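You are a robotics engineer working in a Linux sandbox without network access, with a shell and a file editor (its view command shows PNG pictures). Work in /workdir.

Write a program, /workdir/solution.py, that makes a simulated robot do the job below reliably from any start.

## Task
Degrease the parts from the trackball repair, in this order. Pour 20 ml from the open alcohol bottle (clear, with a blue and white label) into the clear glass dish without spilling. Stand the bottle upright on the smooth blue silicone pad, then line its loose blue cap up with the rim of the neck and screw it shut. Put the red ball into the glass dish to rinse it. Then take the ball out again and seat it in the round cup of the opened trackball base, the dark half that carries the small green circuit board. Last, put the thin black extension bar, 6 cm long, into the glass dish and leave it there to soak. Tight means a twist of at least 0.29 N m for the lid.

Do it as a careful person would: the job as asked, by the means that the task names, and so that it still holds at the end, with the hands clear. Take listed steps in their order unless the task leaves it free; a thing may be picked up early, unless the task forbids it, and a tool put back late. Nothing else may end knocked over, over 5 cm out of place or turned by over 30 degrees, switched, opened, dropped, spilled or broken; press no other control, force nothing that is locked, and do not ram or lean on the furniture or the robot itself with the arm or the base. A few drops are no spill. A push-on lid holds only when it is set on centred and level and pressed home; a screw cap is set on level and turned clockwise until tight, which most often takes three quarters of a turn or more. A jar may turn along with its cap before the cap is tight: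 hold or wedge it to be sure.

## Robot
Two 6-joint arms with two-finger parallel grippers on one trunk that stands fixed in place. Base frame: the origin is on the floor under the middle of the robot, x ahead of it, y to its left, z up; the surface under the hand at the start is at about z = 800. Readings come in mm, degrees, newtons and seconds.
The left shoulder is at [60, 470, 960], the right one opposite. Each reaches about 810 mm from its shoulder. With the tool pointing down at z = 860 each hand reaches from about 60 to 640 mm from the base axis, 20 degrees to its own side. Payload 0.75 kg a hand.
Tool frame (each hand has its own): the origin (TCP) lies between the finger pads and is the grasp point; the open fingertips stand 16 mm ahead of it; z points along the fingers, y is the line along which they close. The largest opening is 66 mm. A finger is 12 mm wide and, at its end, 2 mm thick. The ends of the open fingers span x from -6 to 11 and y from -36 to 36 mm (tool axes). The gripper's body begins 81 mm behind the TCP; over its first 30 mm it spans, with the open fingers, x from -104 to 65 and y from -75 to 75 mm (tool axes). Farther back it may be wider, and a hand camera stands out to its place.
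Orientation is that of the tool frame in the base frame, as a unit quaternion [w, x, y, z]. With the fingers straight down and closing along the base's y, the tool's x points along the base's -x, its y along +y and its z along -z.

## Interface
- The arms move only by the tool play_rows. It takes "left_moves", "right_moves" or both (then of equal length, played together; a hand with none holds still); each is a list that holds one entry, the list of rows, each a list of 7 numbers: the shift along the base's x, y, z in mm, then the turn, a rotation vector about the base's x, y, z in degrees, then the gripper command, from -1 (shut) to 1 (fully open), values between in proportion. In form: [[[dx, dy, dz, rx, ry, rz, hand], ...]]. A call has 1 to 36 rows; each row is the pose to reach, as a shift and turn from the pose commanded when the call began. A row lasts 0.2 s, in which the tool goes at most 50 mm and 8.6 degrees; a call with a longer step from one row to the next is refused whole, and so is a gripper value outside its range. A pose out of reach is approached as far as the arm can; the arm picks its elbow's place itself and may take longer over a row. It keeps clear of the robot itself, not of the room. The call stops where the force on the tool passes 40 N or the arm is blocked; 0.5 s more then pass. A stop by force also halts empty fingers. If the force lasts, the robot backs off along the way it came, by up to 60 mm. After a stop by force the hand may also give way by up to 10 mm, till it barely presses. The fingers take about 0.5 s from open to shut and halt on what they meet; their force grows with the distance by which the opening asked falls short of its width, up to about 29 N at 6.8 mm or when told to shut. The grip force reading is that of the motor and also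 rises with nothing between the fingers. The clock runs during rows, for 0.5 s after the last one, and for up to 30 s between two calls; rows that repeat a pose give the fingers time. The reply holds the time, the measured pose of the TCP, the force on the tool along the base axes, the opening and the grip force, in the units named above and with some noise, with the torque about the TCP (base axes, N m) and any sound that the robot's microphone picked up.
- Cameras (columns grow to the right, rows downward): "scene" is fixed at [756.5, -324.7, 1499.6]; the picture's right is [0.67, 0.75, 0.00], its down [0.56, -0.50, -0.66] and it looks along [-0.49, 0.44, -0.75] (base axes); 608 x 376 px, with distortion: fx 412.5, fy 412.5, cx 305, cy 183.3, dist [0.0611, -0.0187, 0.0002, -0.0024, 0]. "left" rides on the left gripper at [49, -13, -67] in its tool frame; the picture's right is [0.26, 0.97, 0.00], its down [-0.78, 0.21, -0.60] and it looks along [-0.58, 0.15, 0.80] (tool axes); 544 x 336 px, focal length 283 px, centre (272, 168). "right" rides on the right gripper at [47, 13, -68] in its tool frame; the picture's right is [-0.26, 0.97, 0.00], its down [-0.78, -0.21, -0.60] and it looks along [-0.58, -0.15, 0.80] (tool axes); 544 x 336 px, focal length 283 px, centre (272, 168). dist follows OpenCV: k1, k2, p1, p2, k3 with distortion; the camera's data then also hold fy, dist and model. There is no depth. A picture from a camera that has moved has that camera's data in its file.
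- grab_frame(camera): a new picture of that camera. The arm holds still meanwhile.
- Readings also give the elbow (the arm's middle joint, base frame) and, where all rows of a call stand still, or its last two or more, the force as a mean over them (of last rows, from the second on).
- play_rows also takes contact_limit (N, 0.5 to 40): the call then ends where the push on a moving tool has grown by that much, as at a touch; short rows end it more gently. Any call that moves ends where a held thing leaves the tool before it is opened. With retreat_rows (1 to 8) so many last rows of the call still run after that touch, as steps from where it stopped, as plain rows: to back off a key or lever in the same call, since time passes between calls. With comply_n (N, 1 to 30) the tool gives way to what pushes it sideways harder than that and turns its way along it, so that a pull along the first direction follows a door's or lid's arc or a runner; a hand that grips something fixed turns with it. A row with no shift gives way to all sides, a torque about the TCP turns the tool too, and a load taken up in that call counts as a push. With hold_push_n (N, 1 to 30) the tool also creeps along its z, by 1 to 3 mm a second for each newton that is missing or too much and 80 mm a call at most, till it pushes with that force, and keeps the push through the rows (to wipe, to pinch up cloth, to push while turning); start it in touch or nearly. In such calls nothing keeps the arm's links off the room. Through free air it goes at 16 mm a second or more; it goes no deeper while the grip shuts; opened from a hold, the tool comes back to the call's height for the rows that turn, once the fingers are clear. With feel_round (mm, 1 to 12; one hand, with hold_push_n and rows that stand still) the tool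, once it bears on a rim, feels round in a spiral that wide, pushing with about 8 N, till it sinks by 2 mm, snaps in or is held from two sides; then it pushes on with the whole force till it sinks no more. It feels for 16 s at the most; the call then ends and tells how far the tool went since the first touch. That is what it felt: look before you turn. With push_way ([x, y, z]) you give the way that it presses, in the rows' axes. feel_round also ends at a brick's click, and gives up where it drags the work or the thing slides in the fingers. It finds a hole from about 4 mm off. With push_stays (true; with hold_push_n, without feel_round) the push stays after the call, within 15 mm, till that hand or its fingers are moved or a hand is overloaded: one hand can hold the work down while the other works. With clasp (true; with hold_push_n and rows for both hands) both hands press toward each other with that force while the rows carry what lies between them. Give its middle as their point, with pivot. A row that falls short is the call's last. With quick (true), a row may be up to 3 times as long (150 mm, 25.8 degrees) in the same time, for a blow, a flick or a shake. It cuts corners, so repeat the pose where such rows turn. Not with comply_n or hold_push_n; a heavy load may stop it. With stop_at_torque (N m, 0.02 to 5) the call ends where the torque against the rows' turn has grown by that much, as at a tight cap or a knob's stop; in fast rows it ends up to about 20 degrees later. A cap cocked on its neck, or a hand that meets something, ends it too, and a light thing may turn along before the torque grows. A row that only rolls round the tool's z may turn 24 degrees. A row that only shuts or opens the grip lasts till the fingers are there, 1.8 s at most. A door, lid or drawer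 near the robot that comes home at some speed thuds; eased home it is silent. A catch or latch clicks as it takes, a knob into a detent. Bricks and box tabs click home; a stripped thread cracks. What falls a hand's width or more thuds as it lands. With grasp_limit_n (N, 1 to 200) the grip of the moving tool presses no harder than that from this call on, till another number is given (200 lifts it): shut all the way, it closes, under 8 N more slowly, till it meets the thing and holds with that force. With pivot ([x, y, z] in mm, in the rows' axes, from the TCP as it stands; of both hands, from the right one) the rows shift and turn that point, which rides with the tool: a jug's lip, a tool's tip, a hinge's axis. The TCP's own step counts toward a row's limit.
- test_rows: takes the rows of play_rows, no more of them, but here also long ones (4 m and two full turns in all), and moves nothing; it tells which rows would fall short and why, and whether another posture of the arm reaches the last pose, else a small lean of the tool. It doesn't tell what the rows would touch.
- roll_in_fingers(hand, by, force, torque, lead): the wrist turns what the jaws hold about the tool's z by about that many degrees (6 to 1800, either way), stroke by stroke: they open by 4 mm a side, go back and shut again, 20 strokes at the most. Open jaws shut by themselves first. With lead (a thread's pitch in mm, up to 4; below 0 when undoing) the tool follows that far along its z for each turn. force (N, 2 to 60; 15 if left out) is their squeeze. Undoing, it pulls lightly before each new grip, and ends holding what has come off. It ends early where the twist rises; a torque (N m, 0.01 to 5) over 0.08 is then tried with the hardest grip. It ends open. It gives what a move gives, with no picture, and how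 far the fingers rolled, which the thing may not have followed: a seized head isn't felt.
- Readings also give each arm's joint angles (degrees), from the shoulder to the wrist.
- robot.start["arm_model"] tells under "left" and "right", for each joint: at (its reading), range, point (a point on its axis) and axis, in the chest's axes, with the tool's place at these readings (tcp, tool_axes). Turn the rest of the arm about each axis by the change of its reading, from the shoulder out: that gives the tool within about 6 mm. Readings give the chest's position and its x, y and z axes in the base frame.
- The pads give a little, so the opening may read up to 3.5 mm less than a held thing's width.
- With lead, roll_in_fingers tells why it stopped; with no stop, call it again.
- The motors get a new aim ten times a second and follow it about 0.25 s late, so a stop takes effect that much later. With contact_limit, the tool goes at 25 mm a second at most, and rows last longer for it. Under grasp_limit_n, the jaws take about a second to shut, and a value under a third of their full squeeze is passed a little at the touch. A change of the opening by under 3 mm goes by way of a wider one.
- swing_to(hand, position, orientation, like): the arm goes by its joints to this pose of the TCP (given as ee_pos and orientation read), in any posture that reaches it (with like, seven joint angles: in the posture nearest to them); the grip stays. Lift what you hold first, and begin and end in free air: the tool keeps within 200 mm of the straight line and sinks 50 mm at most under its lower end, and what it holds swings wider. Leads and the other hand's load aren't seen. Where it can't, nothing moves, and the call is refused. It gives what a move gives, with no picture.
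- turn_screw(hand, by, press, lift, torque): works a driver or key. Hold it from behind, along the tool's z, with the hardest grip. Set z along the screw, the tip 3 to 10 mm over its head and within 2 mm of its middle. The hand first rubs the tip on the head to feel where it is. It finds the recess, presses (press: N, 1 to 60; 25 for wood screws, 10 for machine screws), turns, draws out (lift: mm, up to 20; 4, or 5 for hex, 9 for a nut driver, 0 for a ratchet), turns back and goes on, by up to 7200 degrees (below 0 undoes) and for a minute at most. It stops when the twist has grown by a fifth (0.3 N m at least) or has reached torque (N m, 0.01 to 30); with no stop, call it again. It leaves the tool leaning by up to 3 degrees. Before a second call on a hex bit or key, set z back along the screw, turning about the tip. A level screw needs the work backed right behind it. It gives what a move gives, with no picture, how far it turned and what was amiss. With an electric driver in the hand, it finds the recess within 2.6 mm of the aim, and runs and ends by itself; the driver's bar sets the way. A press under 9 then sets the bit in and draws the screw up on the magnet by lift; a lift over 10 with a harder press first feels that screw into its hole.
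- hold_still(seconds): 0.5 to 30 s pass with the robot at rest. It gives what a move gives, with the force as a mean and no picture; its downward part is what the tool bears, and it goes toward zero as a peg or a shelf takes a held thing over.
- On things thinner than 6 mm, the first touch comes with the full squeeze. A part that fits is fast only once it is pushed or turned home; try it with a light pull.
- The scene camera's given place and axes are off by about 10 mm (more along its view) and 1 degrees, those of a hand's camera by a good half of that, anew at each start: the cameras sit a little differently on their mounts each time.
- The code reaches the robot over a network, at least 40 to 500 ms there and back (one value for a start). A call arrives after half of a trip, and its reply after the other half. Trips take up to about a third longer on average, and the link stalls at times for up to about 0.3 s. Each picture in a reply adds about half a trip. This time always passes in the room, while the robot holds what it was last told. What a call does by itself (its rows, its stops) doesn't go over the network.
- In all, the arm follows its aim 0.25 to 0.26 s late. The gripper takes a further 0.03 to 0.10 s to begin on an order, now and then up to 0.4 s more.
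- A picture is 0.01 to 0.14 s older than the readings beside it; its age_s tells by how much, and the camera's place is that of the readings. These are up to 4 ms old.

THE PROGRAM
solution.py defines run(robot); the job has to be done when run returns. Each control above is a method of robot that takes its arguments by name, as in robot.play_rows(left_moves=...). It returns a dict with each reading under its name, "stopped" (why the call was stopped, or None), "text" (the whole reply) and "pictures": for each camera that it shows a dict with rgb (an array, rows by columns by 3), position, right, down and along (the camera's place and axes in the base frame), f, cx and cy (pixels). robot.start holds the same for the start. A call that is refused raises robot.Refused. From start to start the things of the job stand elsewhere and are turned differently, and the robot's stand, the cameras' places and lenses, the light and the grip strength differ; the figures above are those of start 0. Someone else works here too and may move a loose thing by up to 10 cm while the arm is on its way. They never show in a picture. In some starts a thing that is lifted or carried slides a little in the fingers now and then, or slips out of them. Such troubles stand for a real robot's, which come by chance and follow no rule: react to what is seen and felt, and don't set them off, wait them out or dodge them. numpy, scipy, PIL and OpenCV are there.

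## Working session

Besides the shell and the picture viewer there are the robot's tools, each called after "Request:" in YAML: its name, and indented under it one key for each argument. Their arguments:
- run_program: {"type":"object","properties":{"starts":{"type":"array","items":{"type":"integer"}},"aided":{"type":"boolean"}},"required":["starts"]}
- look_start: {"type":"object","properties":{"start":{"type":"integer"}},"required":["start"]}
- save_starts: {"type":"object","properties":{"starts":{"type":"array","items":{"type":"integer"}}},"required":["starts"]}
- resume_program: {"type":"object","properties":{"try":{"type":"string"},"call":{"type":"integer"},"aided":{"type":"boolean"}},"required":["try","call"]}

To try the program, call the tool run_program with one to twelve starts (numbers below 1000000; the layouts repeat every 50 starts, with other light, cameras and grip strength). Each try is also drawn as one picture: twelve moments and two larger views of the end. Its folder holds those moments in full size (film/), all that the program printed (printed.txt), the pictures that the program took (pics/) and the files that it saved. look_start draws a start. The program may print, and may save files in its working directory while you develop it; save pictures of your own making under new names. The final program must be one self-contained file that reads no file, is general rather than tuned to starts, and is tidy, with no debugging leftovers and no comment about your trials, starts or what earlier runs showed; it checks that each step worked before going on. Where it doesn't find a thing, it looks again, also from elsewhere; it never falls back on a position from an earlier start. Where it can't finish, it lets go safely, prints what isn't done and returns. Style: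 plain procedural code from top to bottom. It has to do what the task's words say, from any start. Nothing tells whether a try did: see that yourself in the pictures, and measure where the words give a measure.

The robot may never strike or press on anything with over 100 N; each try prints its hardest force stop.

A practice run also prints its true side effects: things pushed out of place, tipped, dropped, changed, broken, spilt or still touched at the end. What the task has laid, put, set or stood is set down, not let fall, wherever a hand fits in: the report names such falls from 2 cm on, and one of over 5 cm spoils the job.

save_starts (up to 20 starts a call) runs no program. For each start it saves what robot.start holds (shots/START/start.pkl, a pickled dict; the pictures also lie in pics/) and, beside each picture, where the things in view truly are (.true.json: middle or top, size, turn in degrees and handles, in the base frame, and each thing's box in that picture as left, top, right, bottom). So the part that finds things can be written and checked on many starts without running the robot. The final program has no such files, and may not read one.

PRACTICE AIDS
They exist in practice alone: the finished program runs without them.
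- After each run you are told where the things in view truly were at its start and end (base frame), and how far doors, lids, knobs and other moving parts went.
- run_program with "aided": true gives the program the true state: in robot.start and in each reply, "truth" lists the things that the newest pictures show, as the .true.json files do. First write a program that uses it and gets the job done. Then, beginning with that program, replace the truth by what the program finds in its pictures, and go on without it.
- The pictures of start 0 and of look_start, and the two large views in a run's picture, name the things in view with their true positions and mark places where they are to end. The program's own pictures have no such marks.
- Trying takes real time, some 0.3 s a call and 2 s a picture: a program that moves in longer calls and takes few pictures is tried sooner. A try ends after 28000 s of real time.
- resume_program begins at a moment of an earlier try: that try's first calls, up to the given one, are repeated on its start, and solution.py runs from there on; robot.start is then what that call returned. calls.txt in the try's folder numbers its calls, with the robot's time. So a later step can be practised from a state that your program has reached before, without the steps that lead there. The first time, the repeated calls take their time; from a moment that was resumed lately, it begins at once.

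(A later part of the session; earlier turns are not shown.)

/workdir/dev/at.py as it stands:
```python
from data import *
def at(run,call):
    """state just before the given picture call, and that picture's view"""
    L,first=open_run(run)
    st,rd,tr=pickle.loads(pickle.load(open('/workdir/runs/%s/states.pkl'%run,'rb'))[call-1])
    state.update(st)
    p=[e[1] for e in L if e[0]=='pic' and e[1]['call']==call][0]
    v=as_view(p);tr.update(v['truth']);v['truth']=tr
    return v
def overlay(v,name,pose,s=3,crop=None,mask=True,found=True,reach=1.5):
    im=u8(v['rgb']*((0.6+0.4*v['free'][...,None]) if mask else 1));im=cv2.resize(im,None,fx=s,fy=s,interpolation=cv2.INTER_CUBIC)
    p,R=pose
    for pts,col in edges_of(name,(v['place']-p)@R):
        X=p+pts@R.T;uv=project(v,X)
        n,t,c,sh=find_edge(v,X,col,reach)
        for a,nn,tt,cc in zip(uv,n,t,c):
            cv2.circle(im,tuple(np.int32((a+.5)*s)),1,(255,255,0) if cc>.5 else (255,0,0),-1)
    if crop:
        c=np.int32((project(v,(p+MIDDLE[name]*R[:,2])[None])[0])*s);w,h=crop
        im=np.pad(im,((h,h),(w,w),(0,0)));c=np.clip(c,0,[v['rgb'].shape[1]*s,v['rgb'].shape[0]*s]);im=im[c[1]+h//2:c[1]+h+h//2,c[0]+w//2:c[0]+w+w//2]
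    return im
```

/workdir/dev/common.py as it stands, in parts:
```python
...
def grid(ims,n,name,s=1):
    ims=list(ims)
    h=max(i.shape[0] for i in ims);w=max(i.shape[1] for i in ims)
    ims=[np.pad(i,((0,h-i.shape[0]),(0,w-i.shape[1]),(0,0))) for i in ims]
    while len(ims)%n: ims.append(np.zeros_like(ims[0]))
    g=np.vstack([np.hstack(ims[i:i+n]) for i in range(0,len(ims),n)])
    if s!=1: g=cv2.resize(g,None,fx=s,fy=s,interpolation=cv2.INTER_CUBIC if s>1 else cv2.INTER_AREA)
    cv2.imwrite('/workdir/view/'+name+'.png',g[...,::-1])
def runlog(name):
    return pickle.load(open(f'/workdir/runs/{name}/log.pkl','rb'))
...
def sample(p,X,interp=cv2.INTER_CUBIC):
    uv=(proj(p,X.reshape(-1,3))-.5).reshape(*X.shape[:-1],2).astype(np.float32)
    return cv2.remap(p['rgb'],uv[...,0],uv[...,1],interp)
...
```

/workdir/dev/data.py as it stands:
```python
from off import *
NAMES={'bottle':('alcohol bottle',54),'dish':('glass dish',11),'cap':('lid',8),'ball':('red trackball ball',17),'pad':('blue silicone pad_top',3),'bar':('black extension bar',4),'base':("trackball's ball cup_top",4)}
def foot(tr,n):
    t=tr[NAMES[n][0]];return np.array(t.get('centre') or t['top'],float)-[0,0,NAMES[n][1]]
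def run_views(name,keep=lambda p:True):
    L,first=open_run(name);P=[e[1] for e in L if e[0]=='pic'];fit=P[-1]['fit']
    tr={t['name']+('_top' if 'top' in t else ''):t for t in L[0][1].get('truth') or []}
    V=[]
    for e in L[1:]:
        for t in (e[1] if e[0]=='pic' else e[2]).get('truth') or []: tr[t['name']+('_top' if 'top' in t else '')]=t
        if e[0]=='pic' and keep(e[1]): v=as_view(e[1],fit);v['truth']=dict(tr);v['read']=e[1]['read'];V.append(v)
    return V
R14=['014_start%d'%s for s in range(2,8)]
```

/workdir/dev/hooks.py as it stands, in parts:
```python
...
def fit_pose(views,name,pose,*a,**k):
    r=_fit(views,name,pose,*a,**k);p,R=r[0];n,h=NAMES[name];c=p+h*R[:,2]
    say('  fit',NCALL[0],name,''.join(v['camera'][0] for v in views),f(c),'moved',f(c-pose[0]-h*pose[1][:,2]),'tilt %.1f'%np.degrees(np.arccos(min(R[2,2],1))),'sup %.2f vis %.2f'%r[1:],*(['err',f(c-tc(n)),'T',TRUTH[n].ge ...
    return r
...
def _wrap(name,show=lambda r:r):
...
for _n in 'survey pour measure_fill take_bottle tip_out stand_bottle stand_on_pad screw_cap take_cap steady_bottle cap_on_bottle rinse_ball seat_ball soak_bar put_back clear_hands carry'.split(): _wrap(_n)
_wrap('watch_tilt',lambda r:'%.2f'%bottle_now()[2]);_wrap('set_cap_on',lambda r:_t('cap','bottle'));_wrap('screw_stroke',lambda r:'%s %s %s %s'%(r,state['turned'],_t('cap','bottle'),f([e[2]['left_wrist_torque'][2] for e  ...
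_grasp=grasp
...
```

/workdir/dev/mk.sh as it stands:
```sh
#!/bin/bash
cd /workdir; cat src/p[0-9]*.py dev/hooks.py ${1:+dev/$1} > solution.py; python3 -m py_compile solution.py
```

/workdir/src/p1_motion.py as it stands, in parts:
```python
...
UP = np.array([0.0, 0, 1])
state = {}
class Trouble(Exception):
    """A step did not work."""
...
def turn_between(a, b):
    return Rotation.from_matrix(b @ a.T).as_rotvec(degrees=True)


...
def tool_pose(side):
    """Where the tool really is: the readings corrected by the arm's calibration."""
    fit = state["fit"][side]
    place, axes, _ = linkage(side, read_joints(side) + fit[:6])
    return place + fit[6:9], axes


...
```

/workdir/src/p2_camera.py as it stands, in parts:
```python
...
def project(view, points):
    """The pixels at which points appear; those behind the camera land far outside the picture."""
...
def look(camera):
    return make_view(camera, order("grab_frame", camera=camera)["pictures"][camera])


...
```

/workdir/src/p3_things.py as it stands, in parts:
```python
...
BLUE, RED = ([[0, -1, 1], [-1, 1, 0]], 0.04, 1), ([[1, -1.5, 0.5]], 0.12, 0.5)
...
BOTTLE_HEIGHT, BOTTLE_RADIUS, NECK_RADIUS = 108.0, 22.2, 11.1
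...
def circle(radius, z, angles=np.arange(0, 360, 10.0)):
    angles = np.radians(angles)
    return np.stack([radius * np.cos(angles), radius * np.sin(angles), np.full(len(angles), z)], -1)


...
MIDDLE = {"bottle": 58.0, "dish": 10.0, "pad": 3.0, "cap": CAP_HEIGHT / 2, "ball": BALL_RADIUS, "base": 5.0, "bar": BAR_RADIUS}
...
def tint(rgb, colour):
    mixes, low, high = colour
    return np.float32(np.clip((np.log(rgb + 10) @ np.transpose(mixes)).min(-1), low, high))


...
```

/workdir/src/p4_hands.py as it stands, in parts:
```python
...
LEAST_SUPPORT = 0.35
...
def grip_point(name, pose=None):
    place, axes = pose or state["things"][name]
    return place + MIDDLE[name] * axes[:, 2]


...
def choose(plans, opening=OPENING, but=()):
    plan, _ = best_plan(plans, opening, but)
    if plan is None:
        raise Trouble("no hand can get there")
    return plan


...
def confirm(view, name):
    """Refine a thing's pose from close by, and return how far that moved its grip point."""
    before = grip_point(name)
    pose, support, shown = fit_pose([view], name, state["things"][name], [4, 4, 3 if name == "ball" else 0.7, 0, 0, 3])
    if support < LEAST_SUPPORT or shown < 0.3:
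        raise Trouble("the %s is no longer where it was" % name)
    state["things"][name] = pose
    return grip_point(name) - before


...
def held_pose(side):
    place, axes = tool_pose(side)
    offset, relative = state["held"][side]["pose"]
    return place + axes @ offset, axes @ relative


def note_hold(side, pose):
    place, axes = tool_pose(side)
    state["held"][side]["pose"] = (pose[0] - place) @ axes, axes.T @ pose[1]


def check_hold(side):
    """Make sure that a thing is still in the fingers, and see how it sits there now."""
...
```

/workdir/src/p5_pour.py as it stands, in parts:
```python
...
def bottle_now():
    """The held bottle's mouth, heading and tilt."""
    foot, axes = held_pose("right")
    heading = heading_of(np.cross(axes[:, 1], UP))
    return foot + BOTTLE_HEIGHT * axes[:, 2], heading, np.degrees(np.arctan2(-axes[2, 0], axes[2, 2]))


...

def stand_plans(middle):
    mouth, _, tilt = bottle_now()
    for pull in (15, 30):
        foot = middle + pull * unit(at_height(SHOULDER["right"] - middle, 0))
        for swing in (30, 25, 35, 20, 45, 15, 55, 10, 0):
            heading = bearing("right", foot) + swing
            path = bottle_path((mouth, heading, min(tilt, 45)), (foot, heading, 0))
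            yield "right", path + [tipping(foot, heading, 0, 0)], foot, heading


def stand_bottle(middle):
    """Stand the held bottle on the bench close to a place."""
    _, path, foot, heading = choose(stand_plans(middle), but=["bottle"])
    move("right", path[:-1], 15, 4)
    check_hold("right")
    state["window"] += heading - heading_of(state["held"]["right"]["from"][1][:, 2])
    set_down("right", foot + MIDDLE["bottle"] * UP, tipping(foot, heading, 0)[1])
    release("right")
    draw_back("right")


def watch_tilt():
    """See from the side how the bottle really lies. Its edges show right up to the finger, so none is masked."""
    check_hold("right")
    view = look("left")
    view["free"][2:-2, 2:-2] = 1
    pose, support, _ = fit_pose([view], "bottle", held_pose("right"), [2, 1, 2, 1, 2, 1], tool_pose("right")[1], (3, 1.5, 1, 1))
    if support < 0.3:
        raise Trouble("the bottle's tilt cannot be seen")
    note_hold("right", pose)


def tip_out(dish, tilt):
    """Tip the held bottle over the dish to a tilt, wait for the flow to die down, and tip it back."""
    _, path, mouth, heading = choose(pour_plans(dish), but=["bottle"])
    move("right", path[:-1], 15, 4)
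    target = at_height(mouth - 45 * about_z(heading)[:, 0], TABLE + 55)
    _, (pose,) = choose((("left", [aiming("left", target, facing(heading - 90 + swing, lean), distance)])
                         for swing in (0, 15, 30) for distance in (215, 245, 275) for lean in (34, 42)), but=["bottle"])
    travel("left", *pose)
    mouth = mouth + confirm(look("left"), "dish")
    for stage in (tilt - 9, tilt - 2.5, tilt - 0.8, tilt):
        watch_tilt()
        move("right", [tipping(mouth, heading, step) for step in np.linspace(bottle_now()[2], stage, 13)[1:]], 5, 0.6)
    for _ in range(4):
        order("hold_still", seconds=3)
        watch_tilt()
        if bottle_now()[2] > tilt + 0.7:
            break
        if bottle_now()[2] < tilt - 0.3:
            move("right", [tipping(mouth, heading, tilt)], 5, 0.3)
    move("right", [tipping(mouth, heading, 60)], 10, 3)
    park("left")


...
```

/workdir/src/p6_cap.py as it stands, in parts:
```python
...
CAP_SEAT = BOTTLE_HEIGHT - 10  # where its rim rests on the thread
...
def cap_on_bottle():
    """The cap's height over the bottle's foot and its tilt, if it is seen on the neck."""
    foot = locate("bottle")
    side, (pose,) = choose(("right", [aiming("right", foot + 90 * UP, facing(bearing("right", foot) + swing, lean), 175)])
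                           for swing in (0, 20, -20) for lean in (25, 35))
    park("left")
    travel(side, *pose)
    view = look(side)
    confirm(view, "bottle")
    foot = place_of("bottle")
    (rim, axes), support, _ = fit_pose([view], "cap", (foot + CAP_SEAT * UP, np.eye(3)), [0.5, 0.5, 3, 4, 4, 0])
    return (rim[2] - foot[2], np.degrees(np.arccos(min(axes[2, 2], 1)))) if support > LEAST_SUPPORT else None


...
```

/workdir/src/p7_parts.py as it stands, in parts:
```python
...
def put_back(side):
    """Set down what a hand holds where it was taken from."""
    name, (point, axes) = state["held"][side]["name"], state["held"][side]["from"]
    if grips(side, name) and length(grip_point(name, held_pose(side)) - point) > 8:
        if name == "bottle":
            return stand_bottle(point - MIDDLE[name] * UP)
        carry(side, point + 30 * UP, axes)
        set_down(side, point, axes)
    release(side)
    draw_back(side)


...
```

View /workdir/view/a.png

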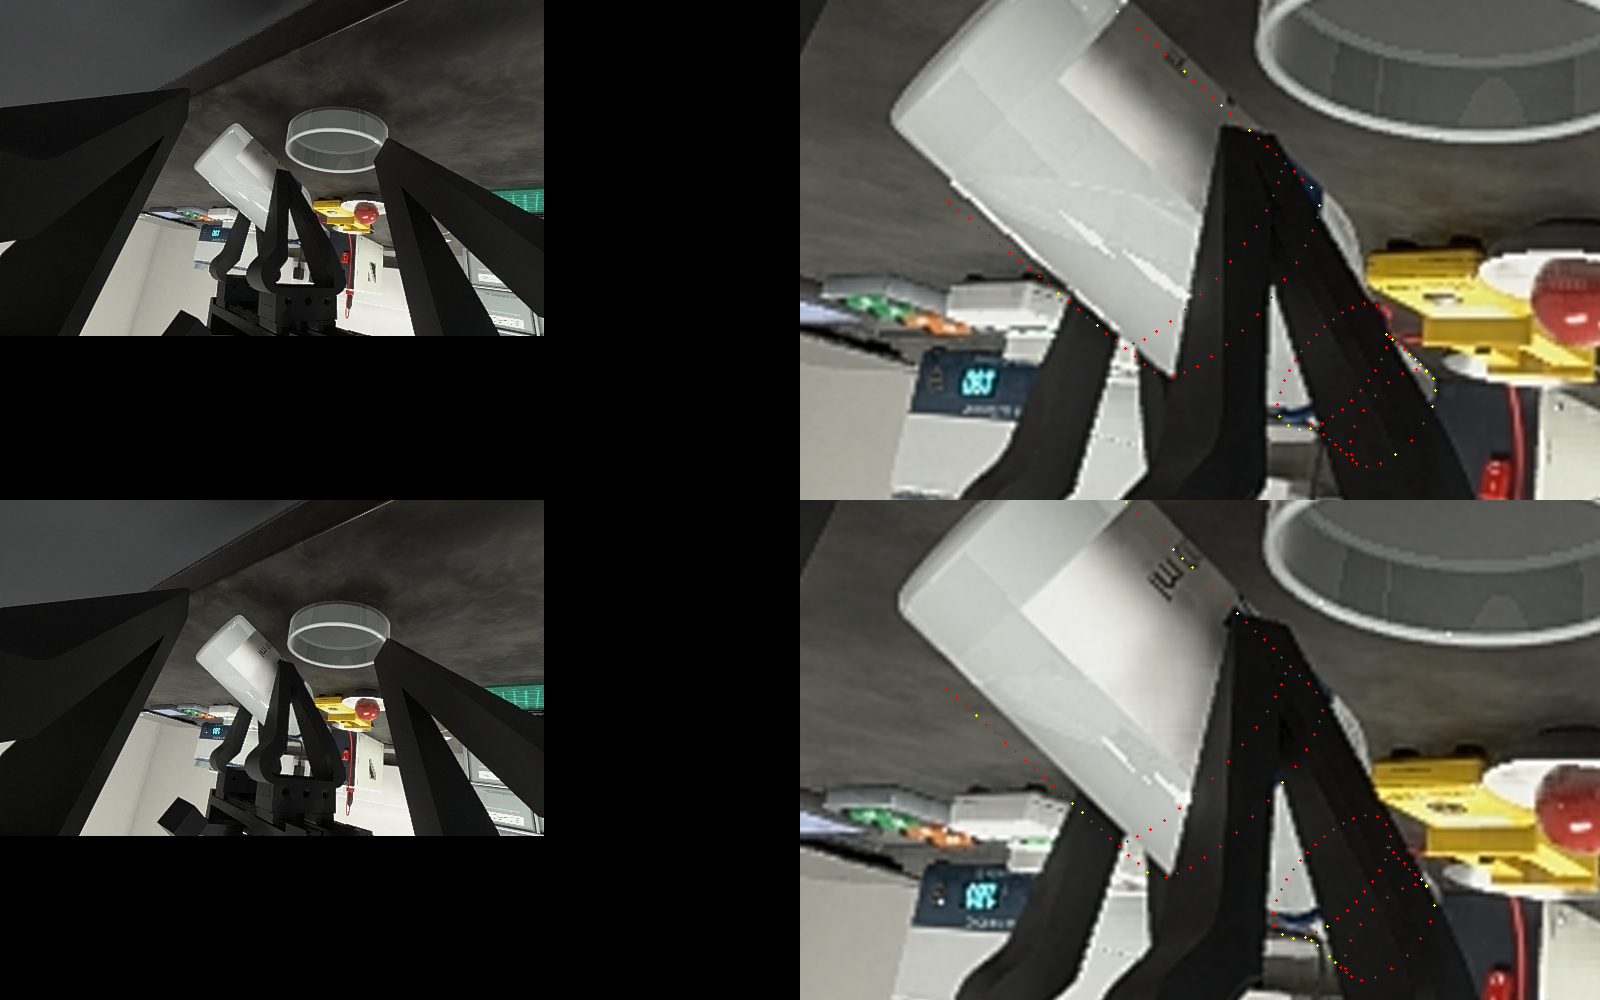

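```bash
cd /workdir && python3 - <<'E'
import re
p='src/p5_pour.py';s=open(p).read()
s=s.replace('''def stand_plans(middle):
    mouth, _, tilt = bottle_now()
    for pull in (15, 30):''','''def stand_plans(middle, pulls):
    mouth, _, tilt = bottle_now()
    for pull in pulls:''')
s=s.replace('''def stand_bottle(middle):
    """Stand the held bottle on the bench close to a place."""
    _, path, foot, heading = choose(stand_plans(middle), but=["bottle"])''','''def stand_bottle(middle, pulls=(15, 30)):
    """Stand the held bottle on the bench, by one of the pulls nearer to the shoulder than a place."""
    _, path, foot, heading = choose(stand_plans(middle, pulls), but=["bottle"])''')
s=s.replace('''    """See from the side how the bottle really lies. Its edges show right up to the finger, so none is masked."""
    check_hold("right")
    view = look("left")
    view["free"][2:-2, 2:-2] = 1
    pose, support, _ = fit_pose([view], "bottle", held_pose("right"), [2, 1, 2, 1, 2, 1], tool_pose("right")[1], (3, 1.5, 1, 1))
    if support < 0.3:''','''    """See from the side how the bottle really lies."""
    check_hold("right")
    pose, support, _ = fit_pose([look("left")], "bottle", held_pose("right"), [3, 1, 3, 1, 3, 1], tool_pose("right")[1], (6, 3, 1.5, 1))
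    if support < 0.1:''')
s=s.replace('for swing in (0, 15, 30) for distance','for swing in (-22, -10, 0, 15) for distance')
open(p,'w').write(s)
p='src/p7_parts.py';s=open(p).read()
s=s.replace('stand_bottle(point - MIDDLE[name] * UP)','stand_bottle(point - MIDDLE[name] * UP, (0, 15))')
open(p,'w').write(s)
p='dev/hooks.py';s=open(p).read()
s=s.replace("_wrap('watch_tilt',lambda r:'%.2f'%bottle_now()[2])","_wrap('watch_tilt',lambda r:'%.2f kin %.2f'%(bottle_now()[2],np.degrees(np.arccos((tool_pose('right')[1]@state['held']['right']['from'][1].T)[2,2]))))")
open(p,'w').write(s)
E
dev/mk.sh
```

```text
(no output)
```

Request:
run_program:
  starts: [5,8]
  aided: true

```text
start 5: the program ran to its end; ended at 483 s after 225 calls; force stops 0; side effects: none; picture: runs/017_start5/film.png
truly, at the start (base frame, mm): alcohol bottle middle [309.0, -29.0, 854.0], turned 148.0 degrees; glass dish middle [319.0, -145.0, 811.0], turned 44.0 degrees; blue silicone pad top [420.0, 150.0, 803.0], turned -90.0 degrees; red trackball ball middle [500.0, -190.0, 824.0], turned -90.0 degrees; trackball's ball cup top [591.0, 45.0, 807.0], turned -90.0 degrees; black extension bar middle [558.0, -50.0, 807.0], turned -90.0 degrees; blue silicone pad middle [420.0, 150.0, 801.0], turned -90.0 degrees; small white dish middle [500.0, -190.0, 810.0], turned -90.0 degrees; battery test button middle [512.0, -250.0, 819.0], slid to -0.0 (shut 0.0, open 2.0); lid middle [460.0, 20.0, 808.0], turned -90.0 degrees; battery tester middle [550.0, -250.0, 816.0], turned -90.0 degrees; cooling fan rotor middle [560.0, -390.0, 810.0], turned to -0.0 degrees (shut 0.0, open 360.0); small cooling fan middle [560.0, -390.0, 809.0], turned -90.0 degrees; grey and purple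 screwdriver middle [645.0, -84.0, 814.0], turned 97.0 degrees; trackball base middle [614.0, 29.0, 814.0], turned -90.0 degrees; steel screw dish middle [665.0, -285.0, 809.0], turned -90.0 degrees
truly, at the end (base frame, mm): alcohol bottle middle [406.0, 124.0, 857.0], turned 147.0 degrees; glass dish middle [370.0, -151.0, 811.0], turned 42.0 degrees; blue silicone pad top [420.0, 150.0, 803.0], turned -90.0 degrees; red trackball ball middle [500.0, -190.0, 824.0], turned -90.0 degrees; trackball's ball cup top [591.0, 45.0, 807.0], turned -90.0 degrees; black extension bar middle [558.0, -50.0, 807.0], turned -90.0 degrees; battery test button middle [512.0, -250.0, 819.0], slid to -0.0 (shut 0.0, open 2.0); blue silicone pad middle [420.0, 150.0, 801.0], turned -90.0 degrees; cooling fan rotor middle [560.0, -390.0, 810.0], turned to -0.0 degrees (shut 0.0, open 360.0); small cooling fan middle [560.0, -390.0, 809.0], turned -90.0 degrees; small white dish middle [500.0, -190.0, 810.0], turned -90.0 degrees; battery tester middle [550.0, -250.0, 816.0], turned -90.0 degrees; battery charger middle [570.0, -530.0, 819.0], turned -90.0 degrees
truly, parts that move: battery test button slides from 0 (shut) to 2 (open) mm: -0 at the start, -0 to -0 on the way, -0 at the end; cooling fan rotor turns from 0 (shut) to 360 (open) degrees: -0 at the start, -0 to -0 on the way, -0 at the end; crocodile clip jaw turns from 0 (shut) to 24 (open) degrees: -0 at the start, -0 to -0 on the way, -0 at the end; scroll wheel turns from 0 (shut) to 360 (open) degrees: 0 at the start, 0 to 0 on the way, 0 at the end; battery tester contact slides from 0 (shut) to 3 (open) mm: -0 at the start, -0 to -0 on the way, -0 at the end
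Poured 25.2 ml.
Setback: the bottle is no longer where it was.
Setback: the bottle is no longer where it was.
Setback: the bottle is no longer where it was.
Setback: the bottle is no longer where it was.
Setback: the bottle is no longer where it was.
Not done, because the bottle is no longer where it was: screw the cap shut; rinse the ball in the dish; seat the ball in the trackball's cup; leave the bar in the dish; take the hands clear.

start 8: the program ran to its end; ended at 350 s after 156 calls; force stops 0; side effects: alcohol is still touched; picture: runs/017_start8/film.png
truly, at the start (base frame, mm): alcohol bottle middle [327.0, -63.0, 854.0], turned 75.0 degrees; glass dish middle [429.0, -80.0, 811.0], turned 124.0 degrees; blue silicone pad top [420.0, 150.0, 803.0], turned -90.0 degrees; red trackball ball middle [500.0, -190.0, 824.0], turned -90.0 degrees; trackball's ball cup top [591.0, 45.0, 807.0], turned -90.0 degrees; black extension bar middle [558.0, -50.0, 807.0], turned -90.0 degrees; blue silicone pad middle [420.0, 150.0, 801.0], turned -90.0 degrees; lid middle [460.0, 20.0, 808.0], turned -90.0 degrees; trackball base middle [614.0, 29.0, 814.0], turned -90.0 degrees; small white dish middle [500.0, -190.0, 810.0], turned -90.0 degrees; green grid mat middle [651.0, 99.0, 801.0], turned -90.0 degrees; battery test button middle [512.0, -250.0, 819.0], slid to -0.0 (shut 0.0, open 2.0); crocodile clip jaw middle [685.0, 147.0, 816.0], turned to -0.0 degrees (shut 0.0, open 24.0); steel crocodile clip middle [685.0, 149.0, 813.0], turned -90.0 degrees; grey and purple screwdriver middle [645.0, -84.0, 814.0], turned 97.0 degrees; scroll wheel middle [702.0, 68.0, 821.0], turned to 0.0 degrees (shut 0.0, open 360.0)
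truly, at the end (base frame, mm): alcohol bottle middle [413.0, 137.0, 857.0], turned 77.0 degrees; glass dish middle [429.0, -80.0, 811.0], turned 124.0 degrees; blue silicone pad top [420.0, 150.0, 803.0], turned -90.0 degrees; red trackball ball middle [500.0, -190.0, 824.0], turned -90.0 degrees; trackball's ball cup top [591.0, 45.0, 807.0], turned -90.0 degrees; black extension bar middle [558.0, -50.0, 807.0], turned -90.0 degrees; blue silicone pad middle [420.0, 150.0, 801.0], turned -90.0 degrees; lid middle [460.0, 20.0, 808.0], turned -90.0 degrees; trackball base middle [614.0, 29.0, 814.0], turned -90.0 degrees; green grid mat middle [651.0, 99.0, 801.0], turned -90.0 degrees; trackball top shell middle [713.0, 26.0, 820.0], turned -90.0 degrees; grey and purple screwdriver middle [645.0, -84.0, 814.0], turned 97.0 degrees; light blue bit case middle [729.0, 158.0, 811.0], turned -90.0 degrees; small white dish middle [500.0, -190.0, 810.0], turned -90.0 degrees; cotton swab middle [720.0, 393.0, 843.0], turned 37.0 degrees; white swab pot middle [730.0, 385.0, 825.0], turned -90.0 degrees
truly, parts that move: battery test button slides from 0 (shut) to 2 (open) mm: -0 at the start, -0 to -0 on the way, -0 at the end; crocodile clip jaw turns from 0 (shut) to 24 (open) degrees: -0 at the start, -0 to -0 on the way, -0 at the end; scroll wheel turns from 0 (shut) to 360 (open) degrees: 0 at the start, 0 to 0 on the way, 0 at the end; cooling fan rotor turns from 0 (shut) to 360 (open) degrees: -0 at the start, -0 to -0 on the way, -0 at the end; charge button slides from 0 (shut) to 2 (open) mm: -0 at the start, -0 to -0 on the way, -0 at the end; battery tester contact slides from 0 (shut) to 3 (open) mm: -0 at the start, -0 to -0 on the way, -0 at the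 end
Poured 20.2 ml.
EXCEPTION angle in
                   ~~~~^^^
  File "solution.py", line 1178, in hand
    sunk = THREAD_PITCH * min(state["turned"], 300) / 360
                              ~~~~~^^^^^^^^^^
KeyError: 'turned'
```

```bash
cd /workdir && sed -n '9,100p' runs/017_start5/out.txt | cut -c1-190; echo; grep -A12 "> .* screw_cap" runs/017_start8/out.txt | cut -c1-190; grep "< watch" runs/017_start8/out.txt
```

```text
> 45 97.9 pour
> 45 97.9 measure_fill
  search 47 bottle 1 0.37[316 -30] 0.22[350 108] 0.21[380 -42]
  fit 47 bottle r [316.3 -30.8 856.1] moved [0.3 -0.8 1.1] tilt 0.0 sup 0.60 vis 1.00 err [7.3 -1.8 2.1] T 0
  fit 50 bottle r [316.7 -31.3 855.0] moved [0.5 -0.5 -1.1] tilt 0.0 sup 0.61 vis 1.00 err [7.7 -2.3 1.0] T 0
  fit 53 bottle r [316.6 -29.6 854.9] moved [-0.2 1.7 -0.2] tilt 0.0 sup 0.61 vis 1.00 err [7.6 -0.6 0.9] T 0
  fit 56 bottle r [316.8 -31.0 854.5] moved [0.3 -1.4 -0.4] tilt 0.0 sup 0.60 vis 1.00 err [7.8 -2.0 0.5] T 0
< measure_fill 78.83167029726314
  search 58 pad 1 0.97[430 148] 0.48[432 122] 0.47[428 178]
  fit 58 pad r [428.2 149.5 803.6] moved [-1.8 1.5 -0.4] tilt 0.0 sup 0.91 vis 1.00 err [8.2 -0.5 0.6] T None
  search 60 dish 1 0.90[378 -150] 0.25[298 -146] 0.23[368 -220]
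  fit 60 dish r [379.1 -151.6 811.6] moved [1.1 -1.6 -0.4] tilt 0.0 sup 0.82 vis 0.92 err [9.1 -0.6 0.6] T 0
> 60 156.2 take_bottle
  search 62 bottle 1 0.35[317 -31] 0.23[349 107] 0.22[379 -43]
  fit 62 bottle r [316.3 -30.6 855.8] moved [-0.6 0.4 0.8] tilt 0.0 sup 0.59 vis 1.00 err [7.3 -1.6 1.8] T 0
> grasp right bottle lean 57 swing 30
  fit 65 bottle r [317.4 -28.9 854.2] moved [1.1 1.7 -1.6] tilt 0.0 sup 0.65 vis 0.96 err [8.4 0.1 0.2] T 0
  fit 67 bottle r [317.1 -29.5 854.4] moved [-0.3 -0.6 0.2] tilt 0.0 sup 0.52 vis 0.99 err [8.1 -0.5 0.4] T 0
  @ 69  right [317.6 -29.4 858.3] err [1.3 1.2 -1.5] [0.1 0.0 0.0] q [47 26 115 104 38 -133] lag [0.33 -0.33 -0.59 0.60 -0.42 -0.35] F [-6.3 -9.5 3.3] M [0.21 0.16 0.32] gap 42.4
    bottle[310 -29 854]/0/148.0
  fit 71 bottle r [316.0 -29.0 877.5] moved [0.3 1.4 0.0] tilt 2.5 sup 0.49 vis 0.62 err [8.0 0.0 -0.5] T 1
> 71 177.0 tip_out
  fit 75 dish l [378.4 -150.2 811.0] moved [-0.7 1.3 -0.6] tilt 0.0 sup 0.56 vis 0.85 err [8.4 0.8 -0.0] T 0
> 75 191.2 watch_tilt
  fit 76 bottle r [326.9 -174.6 874.0] moved [-0.7 0.1 1.2] tilt 64.6 sup 0.55 vis 0.76 err [7.9 -0.6 -0.0] T 63
  fit 77 bottle l [327.5 -174.9 871.9] moved [0.6 -0.3 -2.1] tilt 62.5 sup 0.59 vis 0.64 err [8.5 -0.9 -2.1] T 63
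< watch_tilt 62.46 kin 63.43
> 78 198.3 watch_tilt
  fit 79 bottle r [324.3 -177.4 867.6] moved [-0.6 0.7 2.2] tilt 76.4 sup 0.56 vis 0.76 err [8.3 -0.4 0.6] T 75
  fit 80 bottle l [324.9 -177.3 865.1] moved [0.5 0.1 -2.4] tilt 74.2 sup 0.62 vis 0.56 err [7.9 -0.3 -1.9] T 75
< watch_tilt 74.24 kin 75.38
> 81 202.4 watch_tilt
  fit 82 bottle r [323.4 -178.1 863.5] moved [-0.2 -0.3 2.6] tilt 82.8 sup 0.53 vis 0.76 err [8.4 -1.1 0.5] T 81
  fit 83 bottle l [323.9 -177.6 861.2] moved [0.5 0.5 -2.3] tilt 80.6 sup 0.56 vis 0.49 err [8.9 -0.6 -1.8] T 81
< watch_tilt 80.64 kin 81.63
> 84 206.7 watch_tilt
  fit 85 bottle r [323.3 -178.5 862.0] moved [-0.2 -0.2 2.2] tilt 84.6 sup 0.51 vis 0.76 err [8.3 -0.5 1.0] T 83
  fit 86 bottle l [323.9 -178.0 859.7] moved [0.6 0.6 -2.3] tilt 82.2 sup 0.72 vis 0.49 err [8.9 0.0 -1.3] T 83
< watch_tilt 82.17 kin 83.34
> 88 214.6 watch_tilt
  fit 89 bottle r [323.9 -178.6 860.7] moved [-0.5 -0.8 1.7] tilt 85.0 sup 0.52 vis 0.76 err [7.9 -0.6 -0.3] T 84
  fit 90 bottle l [324.4 -178.1 858.9] moved [0.5 0.5 -1.8] tilt 83.1 sup 0.70 vis 0.46 err [8.4 -0.1 -2.1] T 84
< watch_tilt 83.14 kin 84.29
> 91 219.3 watch_tilt
  fit 92 bottle r [324.0 -178.7 860.6] moved [-0.5 -0.5 1.9] tilt 85.2 sup 0.56 vis 0.76 err [8.0 -0.7 -0.4] T 84
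  fit 93 bottle l [324.1 -177.9 858.9] moved [0.1 0.8 -1.7] tilt 83.0 sup 0.67 vis 0.45 err [8.1 0.1 -2.1] T 84
< watch_tilt 82.99 kin 84.41
> 94 223.9 watch_tilt
  fit 95 bottle r [324.2 -178.4 860.1] moved [0.2 -0.4 1.6] tilt 85.1 sup 0.50 vis 0.76 err [8.2 -0.4 0.1] T 84
  fit 96 bottle l [324.1 -177.7 858.7] moved [-0.1 0.7 -1.4] tilt 83.1 sup 0.65 vis 0.44 err [8.1 0.3 -1.3] T 84
< watch_tilt 83.11 kin 84.41
> 97 228.5 watch_tilt
  fit 98 bottle r [324.1 -178.5 860.0] moved [-0.0 -0.7 1.5] tilt 85.2 sup 0.51 vis 0.76 err [8.1 -0.5 -0.0] T 84
  fit 99 bottle l [324.4 -178.3 858.4] moved [0.3 0.2 -1.6] tilt 83.2 sup 0.67 vis 0.45 err [8.4 -0.3 -1.6] T 84
< watch_tilt 83.21 kin 84.54
> 102 237.4 stand_bottle
  fit 105 bottle r [413.3 123.0 879.3] moved [0.9 -0.4 -0.4] tilt 3.2 sup 0.47 vis 0.78 err [8.3 0.0 0.3] T 2
  fit 106 bottle r [413.2 123.0 879.4] moved [-0.0 -0.1 0.1] tilt 3.2 sup 0.47 vis 0.78 err [8.2 -0.0 0.4] T 2
  @ 112  right [413.5 121.6 861.5] q [50 53 62 70 37 -89] lag [0.17 -0.43 -0.02 -0.17 -0.36 0.50] F [5.5 4.0 4.6] M [-0.12 0.19 0.42] gap 42.4
< release bottle[406 123 857]/1/147.0 -> bottle[406 124 857]/0/147.0
> 114 259.9 measure_fill
  search 116 bottle 1 0.28[416 125] 0.24[384 -11] 0.23[378 35]
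  fit 116 bottle r [414.8 123.7 857.1] moved [-1.2 -1.5 2.1] tilt 0.0 sup 0.45 vis 1.00 err [8.8 -0.3 0.1] T 0
  fit 119 bottle r [414.2 123.3 857.6] moved [-0.7 -0.4 0.5] tilt 0.0 sup 0.59 vis 1.00 err [8.2 -0.7 0.6] T 0
  fit 122 bottle r [414.0 123.2 857.3] moved [-0.2 -0.1 -0.3] tilt 0.0 sup 0.48 vis 1.00 err [8.0 -0.8 0.3] T 0
< measure_fill 53.616619341020844
> 122 273.7 stand_on_pad
  search 124 pad 1 0.73[428 148] 0.36[402 150] 0.34[436 174]
  fit 124 pad r [428.7 150.1 803.8] moved [0.5 2.6 -0.2] tilt 0.0 sup 0.77 vis 0.97 err [8.7 0.1 0.8] T None
  search 126 bottle 1 0.29[416 125] 0.24[384 -11] 0.23[332 27]
  fit 126 bottle r [415.3 124.0 857.1] moved [-0.7 -1.2 2.1] tilt 0.0 sup 0.44 vis 1.00 err [9.3 -0.0 0.1] T 0
> 126 279.6 screw_cap
> 126 279.6 cap_on_bottle
  search 128 bottle 1 0.29[415 126] 0.24[385 -10] 0.23[369 28]
  fit 128 bottle r [414.8 123.3 857.4] moved [-0.5 -2.7 2.4] tilt 0.0 sup 0.50 vis 1.00 err [8.8 -0.7 0.4] T 0
  fit 130 bottle r [414.3 123.4 857.9] moved [-0.6 0.1 0.5] tilt 0.0 sup 0.61 vis 1.00 err [8.3 -0.6 0.9] T 0
  fit 130 cap r [414.2 123.4 903.2] moved [-0.1 -0.0 -6.7] tilt 2.4 sup 0.23 vis 1.00 err [-45.8 103.4 95.2] T 0
> 130 284.5 take_cap
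  search 134 cap 1 1.00[464 16] 0.70[380 124] 0.63[476 78]
  fit 134 cap l [468.1 19.6 808.6] moved [4.1 3.6 -0.4] tilt 0.0 sup 0.56 vis 1.00 err [8.1 -0.4 0.6] T 0
  room 17.9 left choose take_cap
> grasp left cap lean 8 swing 0
  fit 137 cap l [468.7 19.2 807.0] moved [0.7 -0.4 -1.6] tilt 0.0 sup 0.81 vis 1.00 err [8.7 -0.8 -1.0] T 0
  fit 143 cap l [469.0 18.7 806.5] moved [0.2 -0.5 -0.6] tilt 0.0 sup 1.00 vis 1.00 err [9.0 -1.3 -1.5] T 0
  @ 146  left [469.7 22.1 817.4] err [2.8 1.2 -3.1] [0.2 0.1 -0.2] q [-48 58 43 -0 73 5] lag [-0.25 -0.12 -0.88 -0.05 -0.05 -0.09] F [-13.3 15.7 4.2] M [0.24 0.08 0.05] gap 26.4
    cap[462 22 809]/1/-90.0
  fit 148 cap l [469.4 21.3 813.0] moved [-0.1 0.1 0.9] tilt 2.1 sup 1.00 vis 0.44 err [9.4 -0.7 -1.0] T 1
> 149 323.4 steady_bottle
> grasp right bottle lean 85 swing 18
  fit 152 bottle r [415.6 126.1 858.2] moved [1.3 2.8 0.3] tilt 0.0 sup 0.31 vis 0.90 err [9.6 2.1 1.2] T 0
  @ 152  right [400.3 73.0 880.3] err [-14.6 -53.3 9.6] [-0.2 0.4 0.3] q [49 46 92 142 51 -155] lag [0.08 -0.34 -0.86 0.70 0.29 -0.55] F [-9.1 -10.6 7.8] M [-0.48 0.02 -0.11] gap 66.0
    bottle[406 124 857]/0/147.0

> 143 325.2 screw_cap
> 143 325.2 cap_on_bottle
  search 145 bottle 1 0.32[413 137] 0.25[381 -3] 0.22[375 49]
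  fit 145 bottle r [413.1 137.5 856.0] moved [0.1 0.3 1.0] tilt 0.0 sup 0.63 vis 1.00 err [0.1 1.5 -1.0] T 0
  fit 147 bottle r [412.5 137.3 856.4] moved [-0.6 -0.2 0.4] tilt 0.0 sup 0.68 vis 1.00 err [-0.5 1.3 -0.6] T 0
  fit 147 cap r [412.3 137.3 901.4] moved [-0.2 0.0 -6.9] tilt 1.3 sup 0.39 vis 1.00 err [-47.7 117.3 93.4] T 0
< cap_on_bottle (np.float64(91.0831634447419), np.float64(1.3334872528690696))
> 147 330.6 steady_bottle
  room 15.1 right choose steady_bottle
> grasp right bottle lean 85 swing -25
  fit 150 bottle r [413.6 137.2 856.1] moved [1.1 -0.0 -0.3] tilt 0.0 sup 0.56 vis 0.85 err [0.6 1.2 -0.9] T 0
  fit 152 bottle r [412.8 136.6 856.0] moved [-0.8 -0.6 -0.1] tilt 0.0 sup 0.48 vis 0.93 err [-0.2 0.6 -1.0] T 0
  @ 154  right [415.8 139.1 868.3] err [0.8 0.1 -0.8] [0.1 -0.0 -0.1] q [69 60 66 -129 44 141] lag [-0.27 -0.67 -0.51 -0.18 -0.45 -0.07] F [-6.3 -13.5 5.8] M [0.11 -0.32 -0.16] gap 39.4
< watch_tilt 66.44 kin 65.94
< watch_tilt 74.57 kin 74.05
< watch_tilt 80.53 kin 80.51
< watch_tilt 81.93 kin 82.15
< watch_tilt 83.55 kin 83.49
< watch_tilt 83.56 kin 83.49
< watch_tilt 83.55 kin 83.60
< watch_tilt 83.82 kin 83.63
```

```bash
cd /workdir/dev && python3 -c "
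from at import *
ims=[]
v=at('017_start5',152);ims+=[u8(v['rgb']),overlay(v,'bottle',state['things']['bottle'],2,(544,560))]
v=at('017_start5',99);pose,s,_=fit_pose([v],'bottle',held_pose('right'),[3,1,3,1,3,1],tool_pose('right')[1],(6,3,1.5,1));ims+=[overlay(v,'bottle',pose,3,(544,560))]
v=at('017_start8',147);ims+=[u8(v['rgb']),overlay(v,'bottle',state['things']['bottle'],2,(544,560))]
v=at('017_start8',152);ims+=[u8(v['rgb'])]
grid(ims,3,'a')
"
```

```text
(no output)
```

View /workdir/view/a.png

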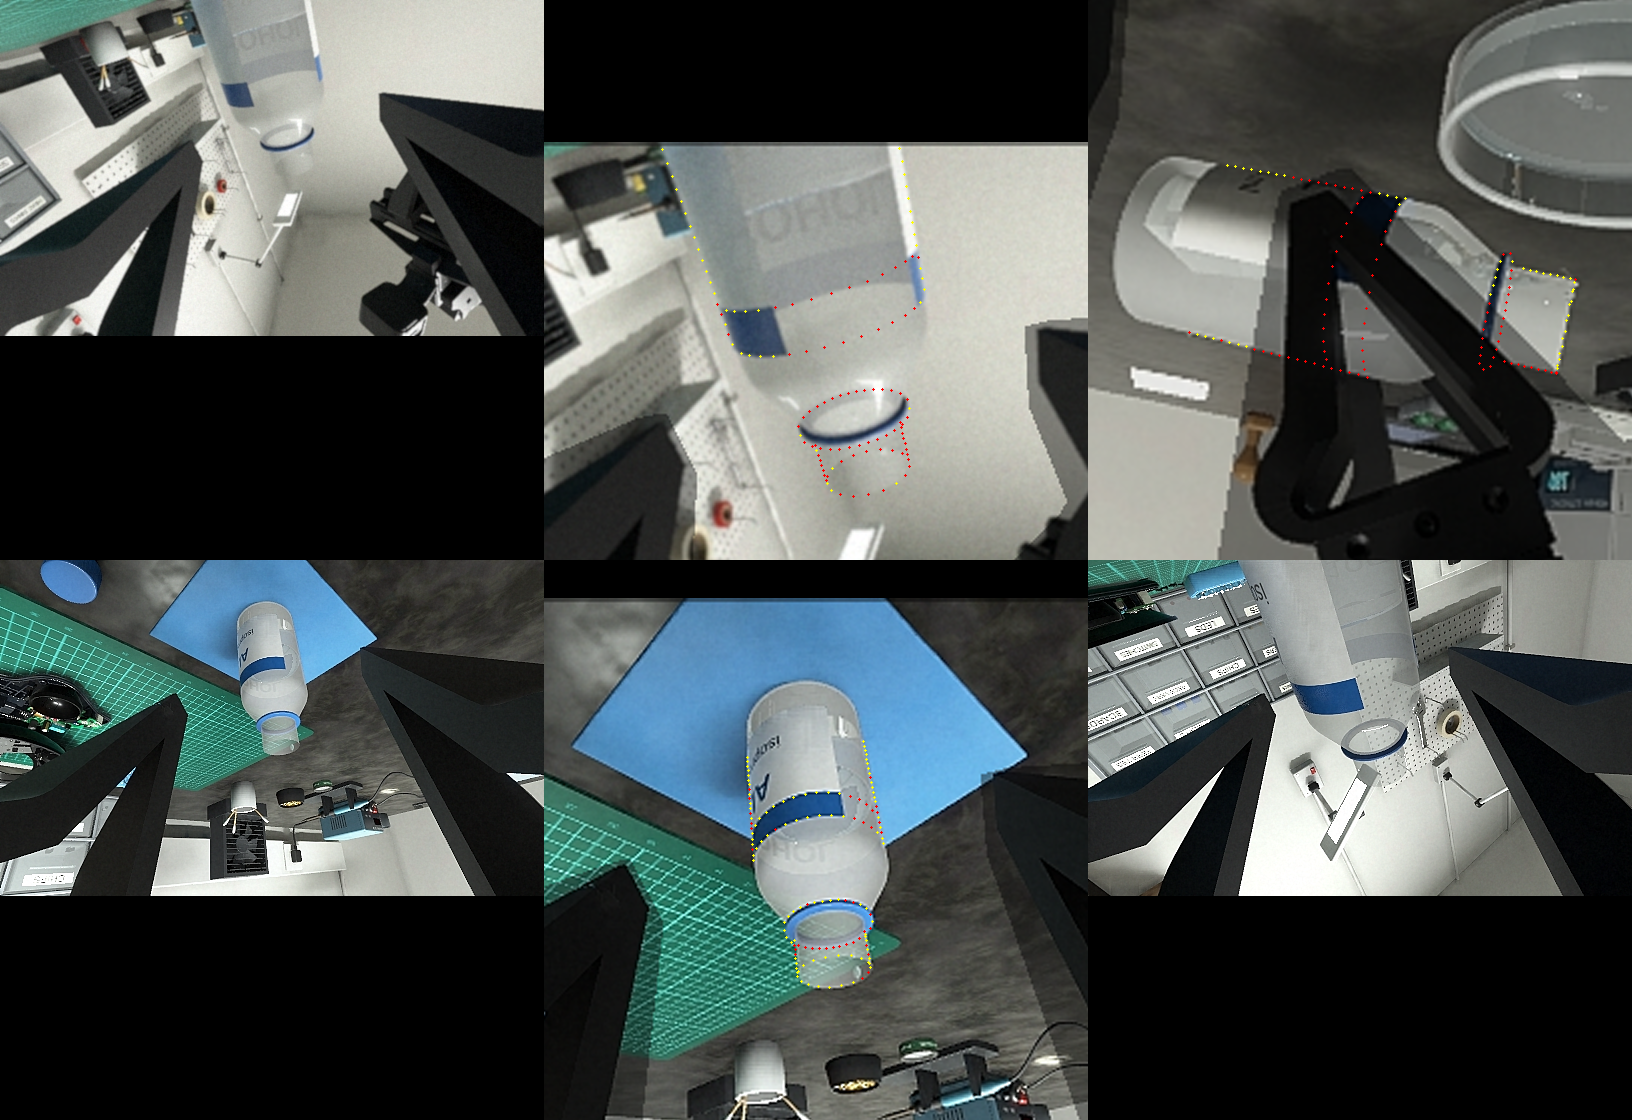

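```bash
cd /workdir && python3 - <<'E'
def sub(p,a,b,n=1):
    s=open(p).read();assert s.count(a)>=1,(p,a);open(p,'w').write(s.replace(a,b))
sub('src/p4_hands.py','if support < LEAST_SUPPORT or shown < 0.3:','if support < (0.22 if name == "bottle" else LEAST_SUPPORT) or shown < 0.3:')
sub('src/p6_cap.py','''    (rim, axes), support, _ = fit_pose([view], "cap", (foot + CAP_SEAT * UP, np.eye(3)), [0.5, 0.5, 3, 4, 4, 0])
    return (rim[2] - foot[2], np.degrees(np.arccos(min(axes[2, 2], 1)))) if support > LEAST_SUPPORT else None
''','''    if np.median(tint(sample(view["rgb"], project(view, foot + circle(7, BOTTLE_HEIGHT - 1))), BLUE)) < 0.15:
        return None
    (rim, axes), _, _ = fit_pose([view], "cap", (foot + CAP_SEAT * UP, np.eye(3)), [0.5, 0.5, 3, 4, 4, 0])
    return rim[2] - foot[2], np.degrees(np.arccos(min(axes[2, 2], 1)))
''')
sub('src/p5_pour.py','''        raise Trouble("the bottle's tilt cannot be seen")
    note_hold("right", pose)''','''        raise Trouble("the bottle's tilt cannot be seen")
    unslipped = tool_pose("right")[1] @ state["held"]["right"]["from"][1].T @ state["things"]["bottle"][1]
    if abs(turn_between(unslipped, pose[1]) @ unslipped[:, 1]) < 2:
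        pose = grip_point("bottle", pose) - MIDDLE["bottle"] * unslipped[:, 2], unslipped
    note_hold("right", pose)''')
E
cat > dev/sub.py <<'E'
def sub(p,a,b):
    p='/workdir/'+p;s=open(p).read();assert s.count(a)==1,(p,s.count(a),a);open(p,'w').write(s.replace(a,b))
E
dev/mk.sh; cd dev; python3 -c "
from common import *
L=runlog('017_start5');last=None
for i,e in enumerate(L[1:70],1):
    r=e[1] if e[0]=='pic' else e[2]
    for t in r.get('truth') or []:
        if t['name']=='glass dish' and i>44: print(i,e[0],t['centre'],r.get('right_ee_pos'))
"
```

```text
45 pic [319.0, -145.0, 811.0] None
46 play_rows [319.0, -145.0, 811.0] [238.4, -112.2, 973.6]
47 pic [319.0, -145.0, 811.0] None
48 play_rows [319.0, -145.0, 811.0] [238.5, -111.7, 973.9]
49 play_rows [319.0, -145.0, 811.0] [283.0, -105.3, 885.8]
50 pic [319.0, -145.0, 811.0] None
51 play_rows [319.0, -145.0, 811.0] [282.9, -105.6, 885.4]
52 play_rows [319.0, -145.0, 811.0] [248.1, -75.0, 884.7]
53 pic [319.0, -145.0, 811.0] None
54 play_rows [319.0, -145.0, 811.0] [247.9, -75.3, 884.2]
55 play_rows [370.0, -151.0, 811.0] [298.8, -112.0, 879.6]
56 pic [370.0, -151.0, 811.0] None
57 play_rows [370.0, -151.0, 811.0] [373.3, 137.2, 962.9]
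58 pic [370.0, -151.0, 811.0] None
59 play_rows [370.0, -151.0, 811.0] [305.1, -113.9, 967.6]
60 pic [370.0, -151.0, 811.0] None
61 play_rows [370.0, -151.0, 811.0] [236.5, -115.5, 974.9]
62 pic [370.0, -151.0, 811.0] None
63 play_rows [370.0, -151.0, 811.0] [236.5, -115.1, 975.2]
64 play_rows [370.0, -151.0, 811.0] [309.7, -79.4, 899.7]
65 pic [370.0, -151.0, 811.0] None
66 play_rows [370.0, -151.0, 811.0] [310.7, -48.7, 875.2]
67 pic [370.0, -151.0, 811.0] None
68 play_rows [370.0, -151.0, 811.0] [310.8, -30.4, 862.8]
69 play_rows [370.0, -151.0, 811.0] [311.8, -29.6, 862.8]
```

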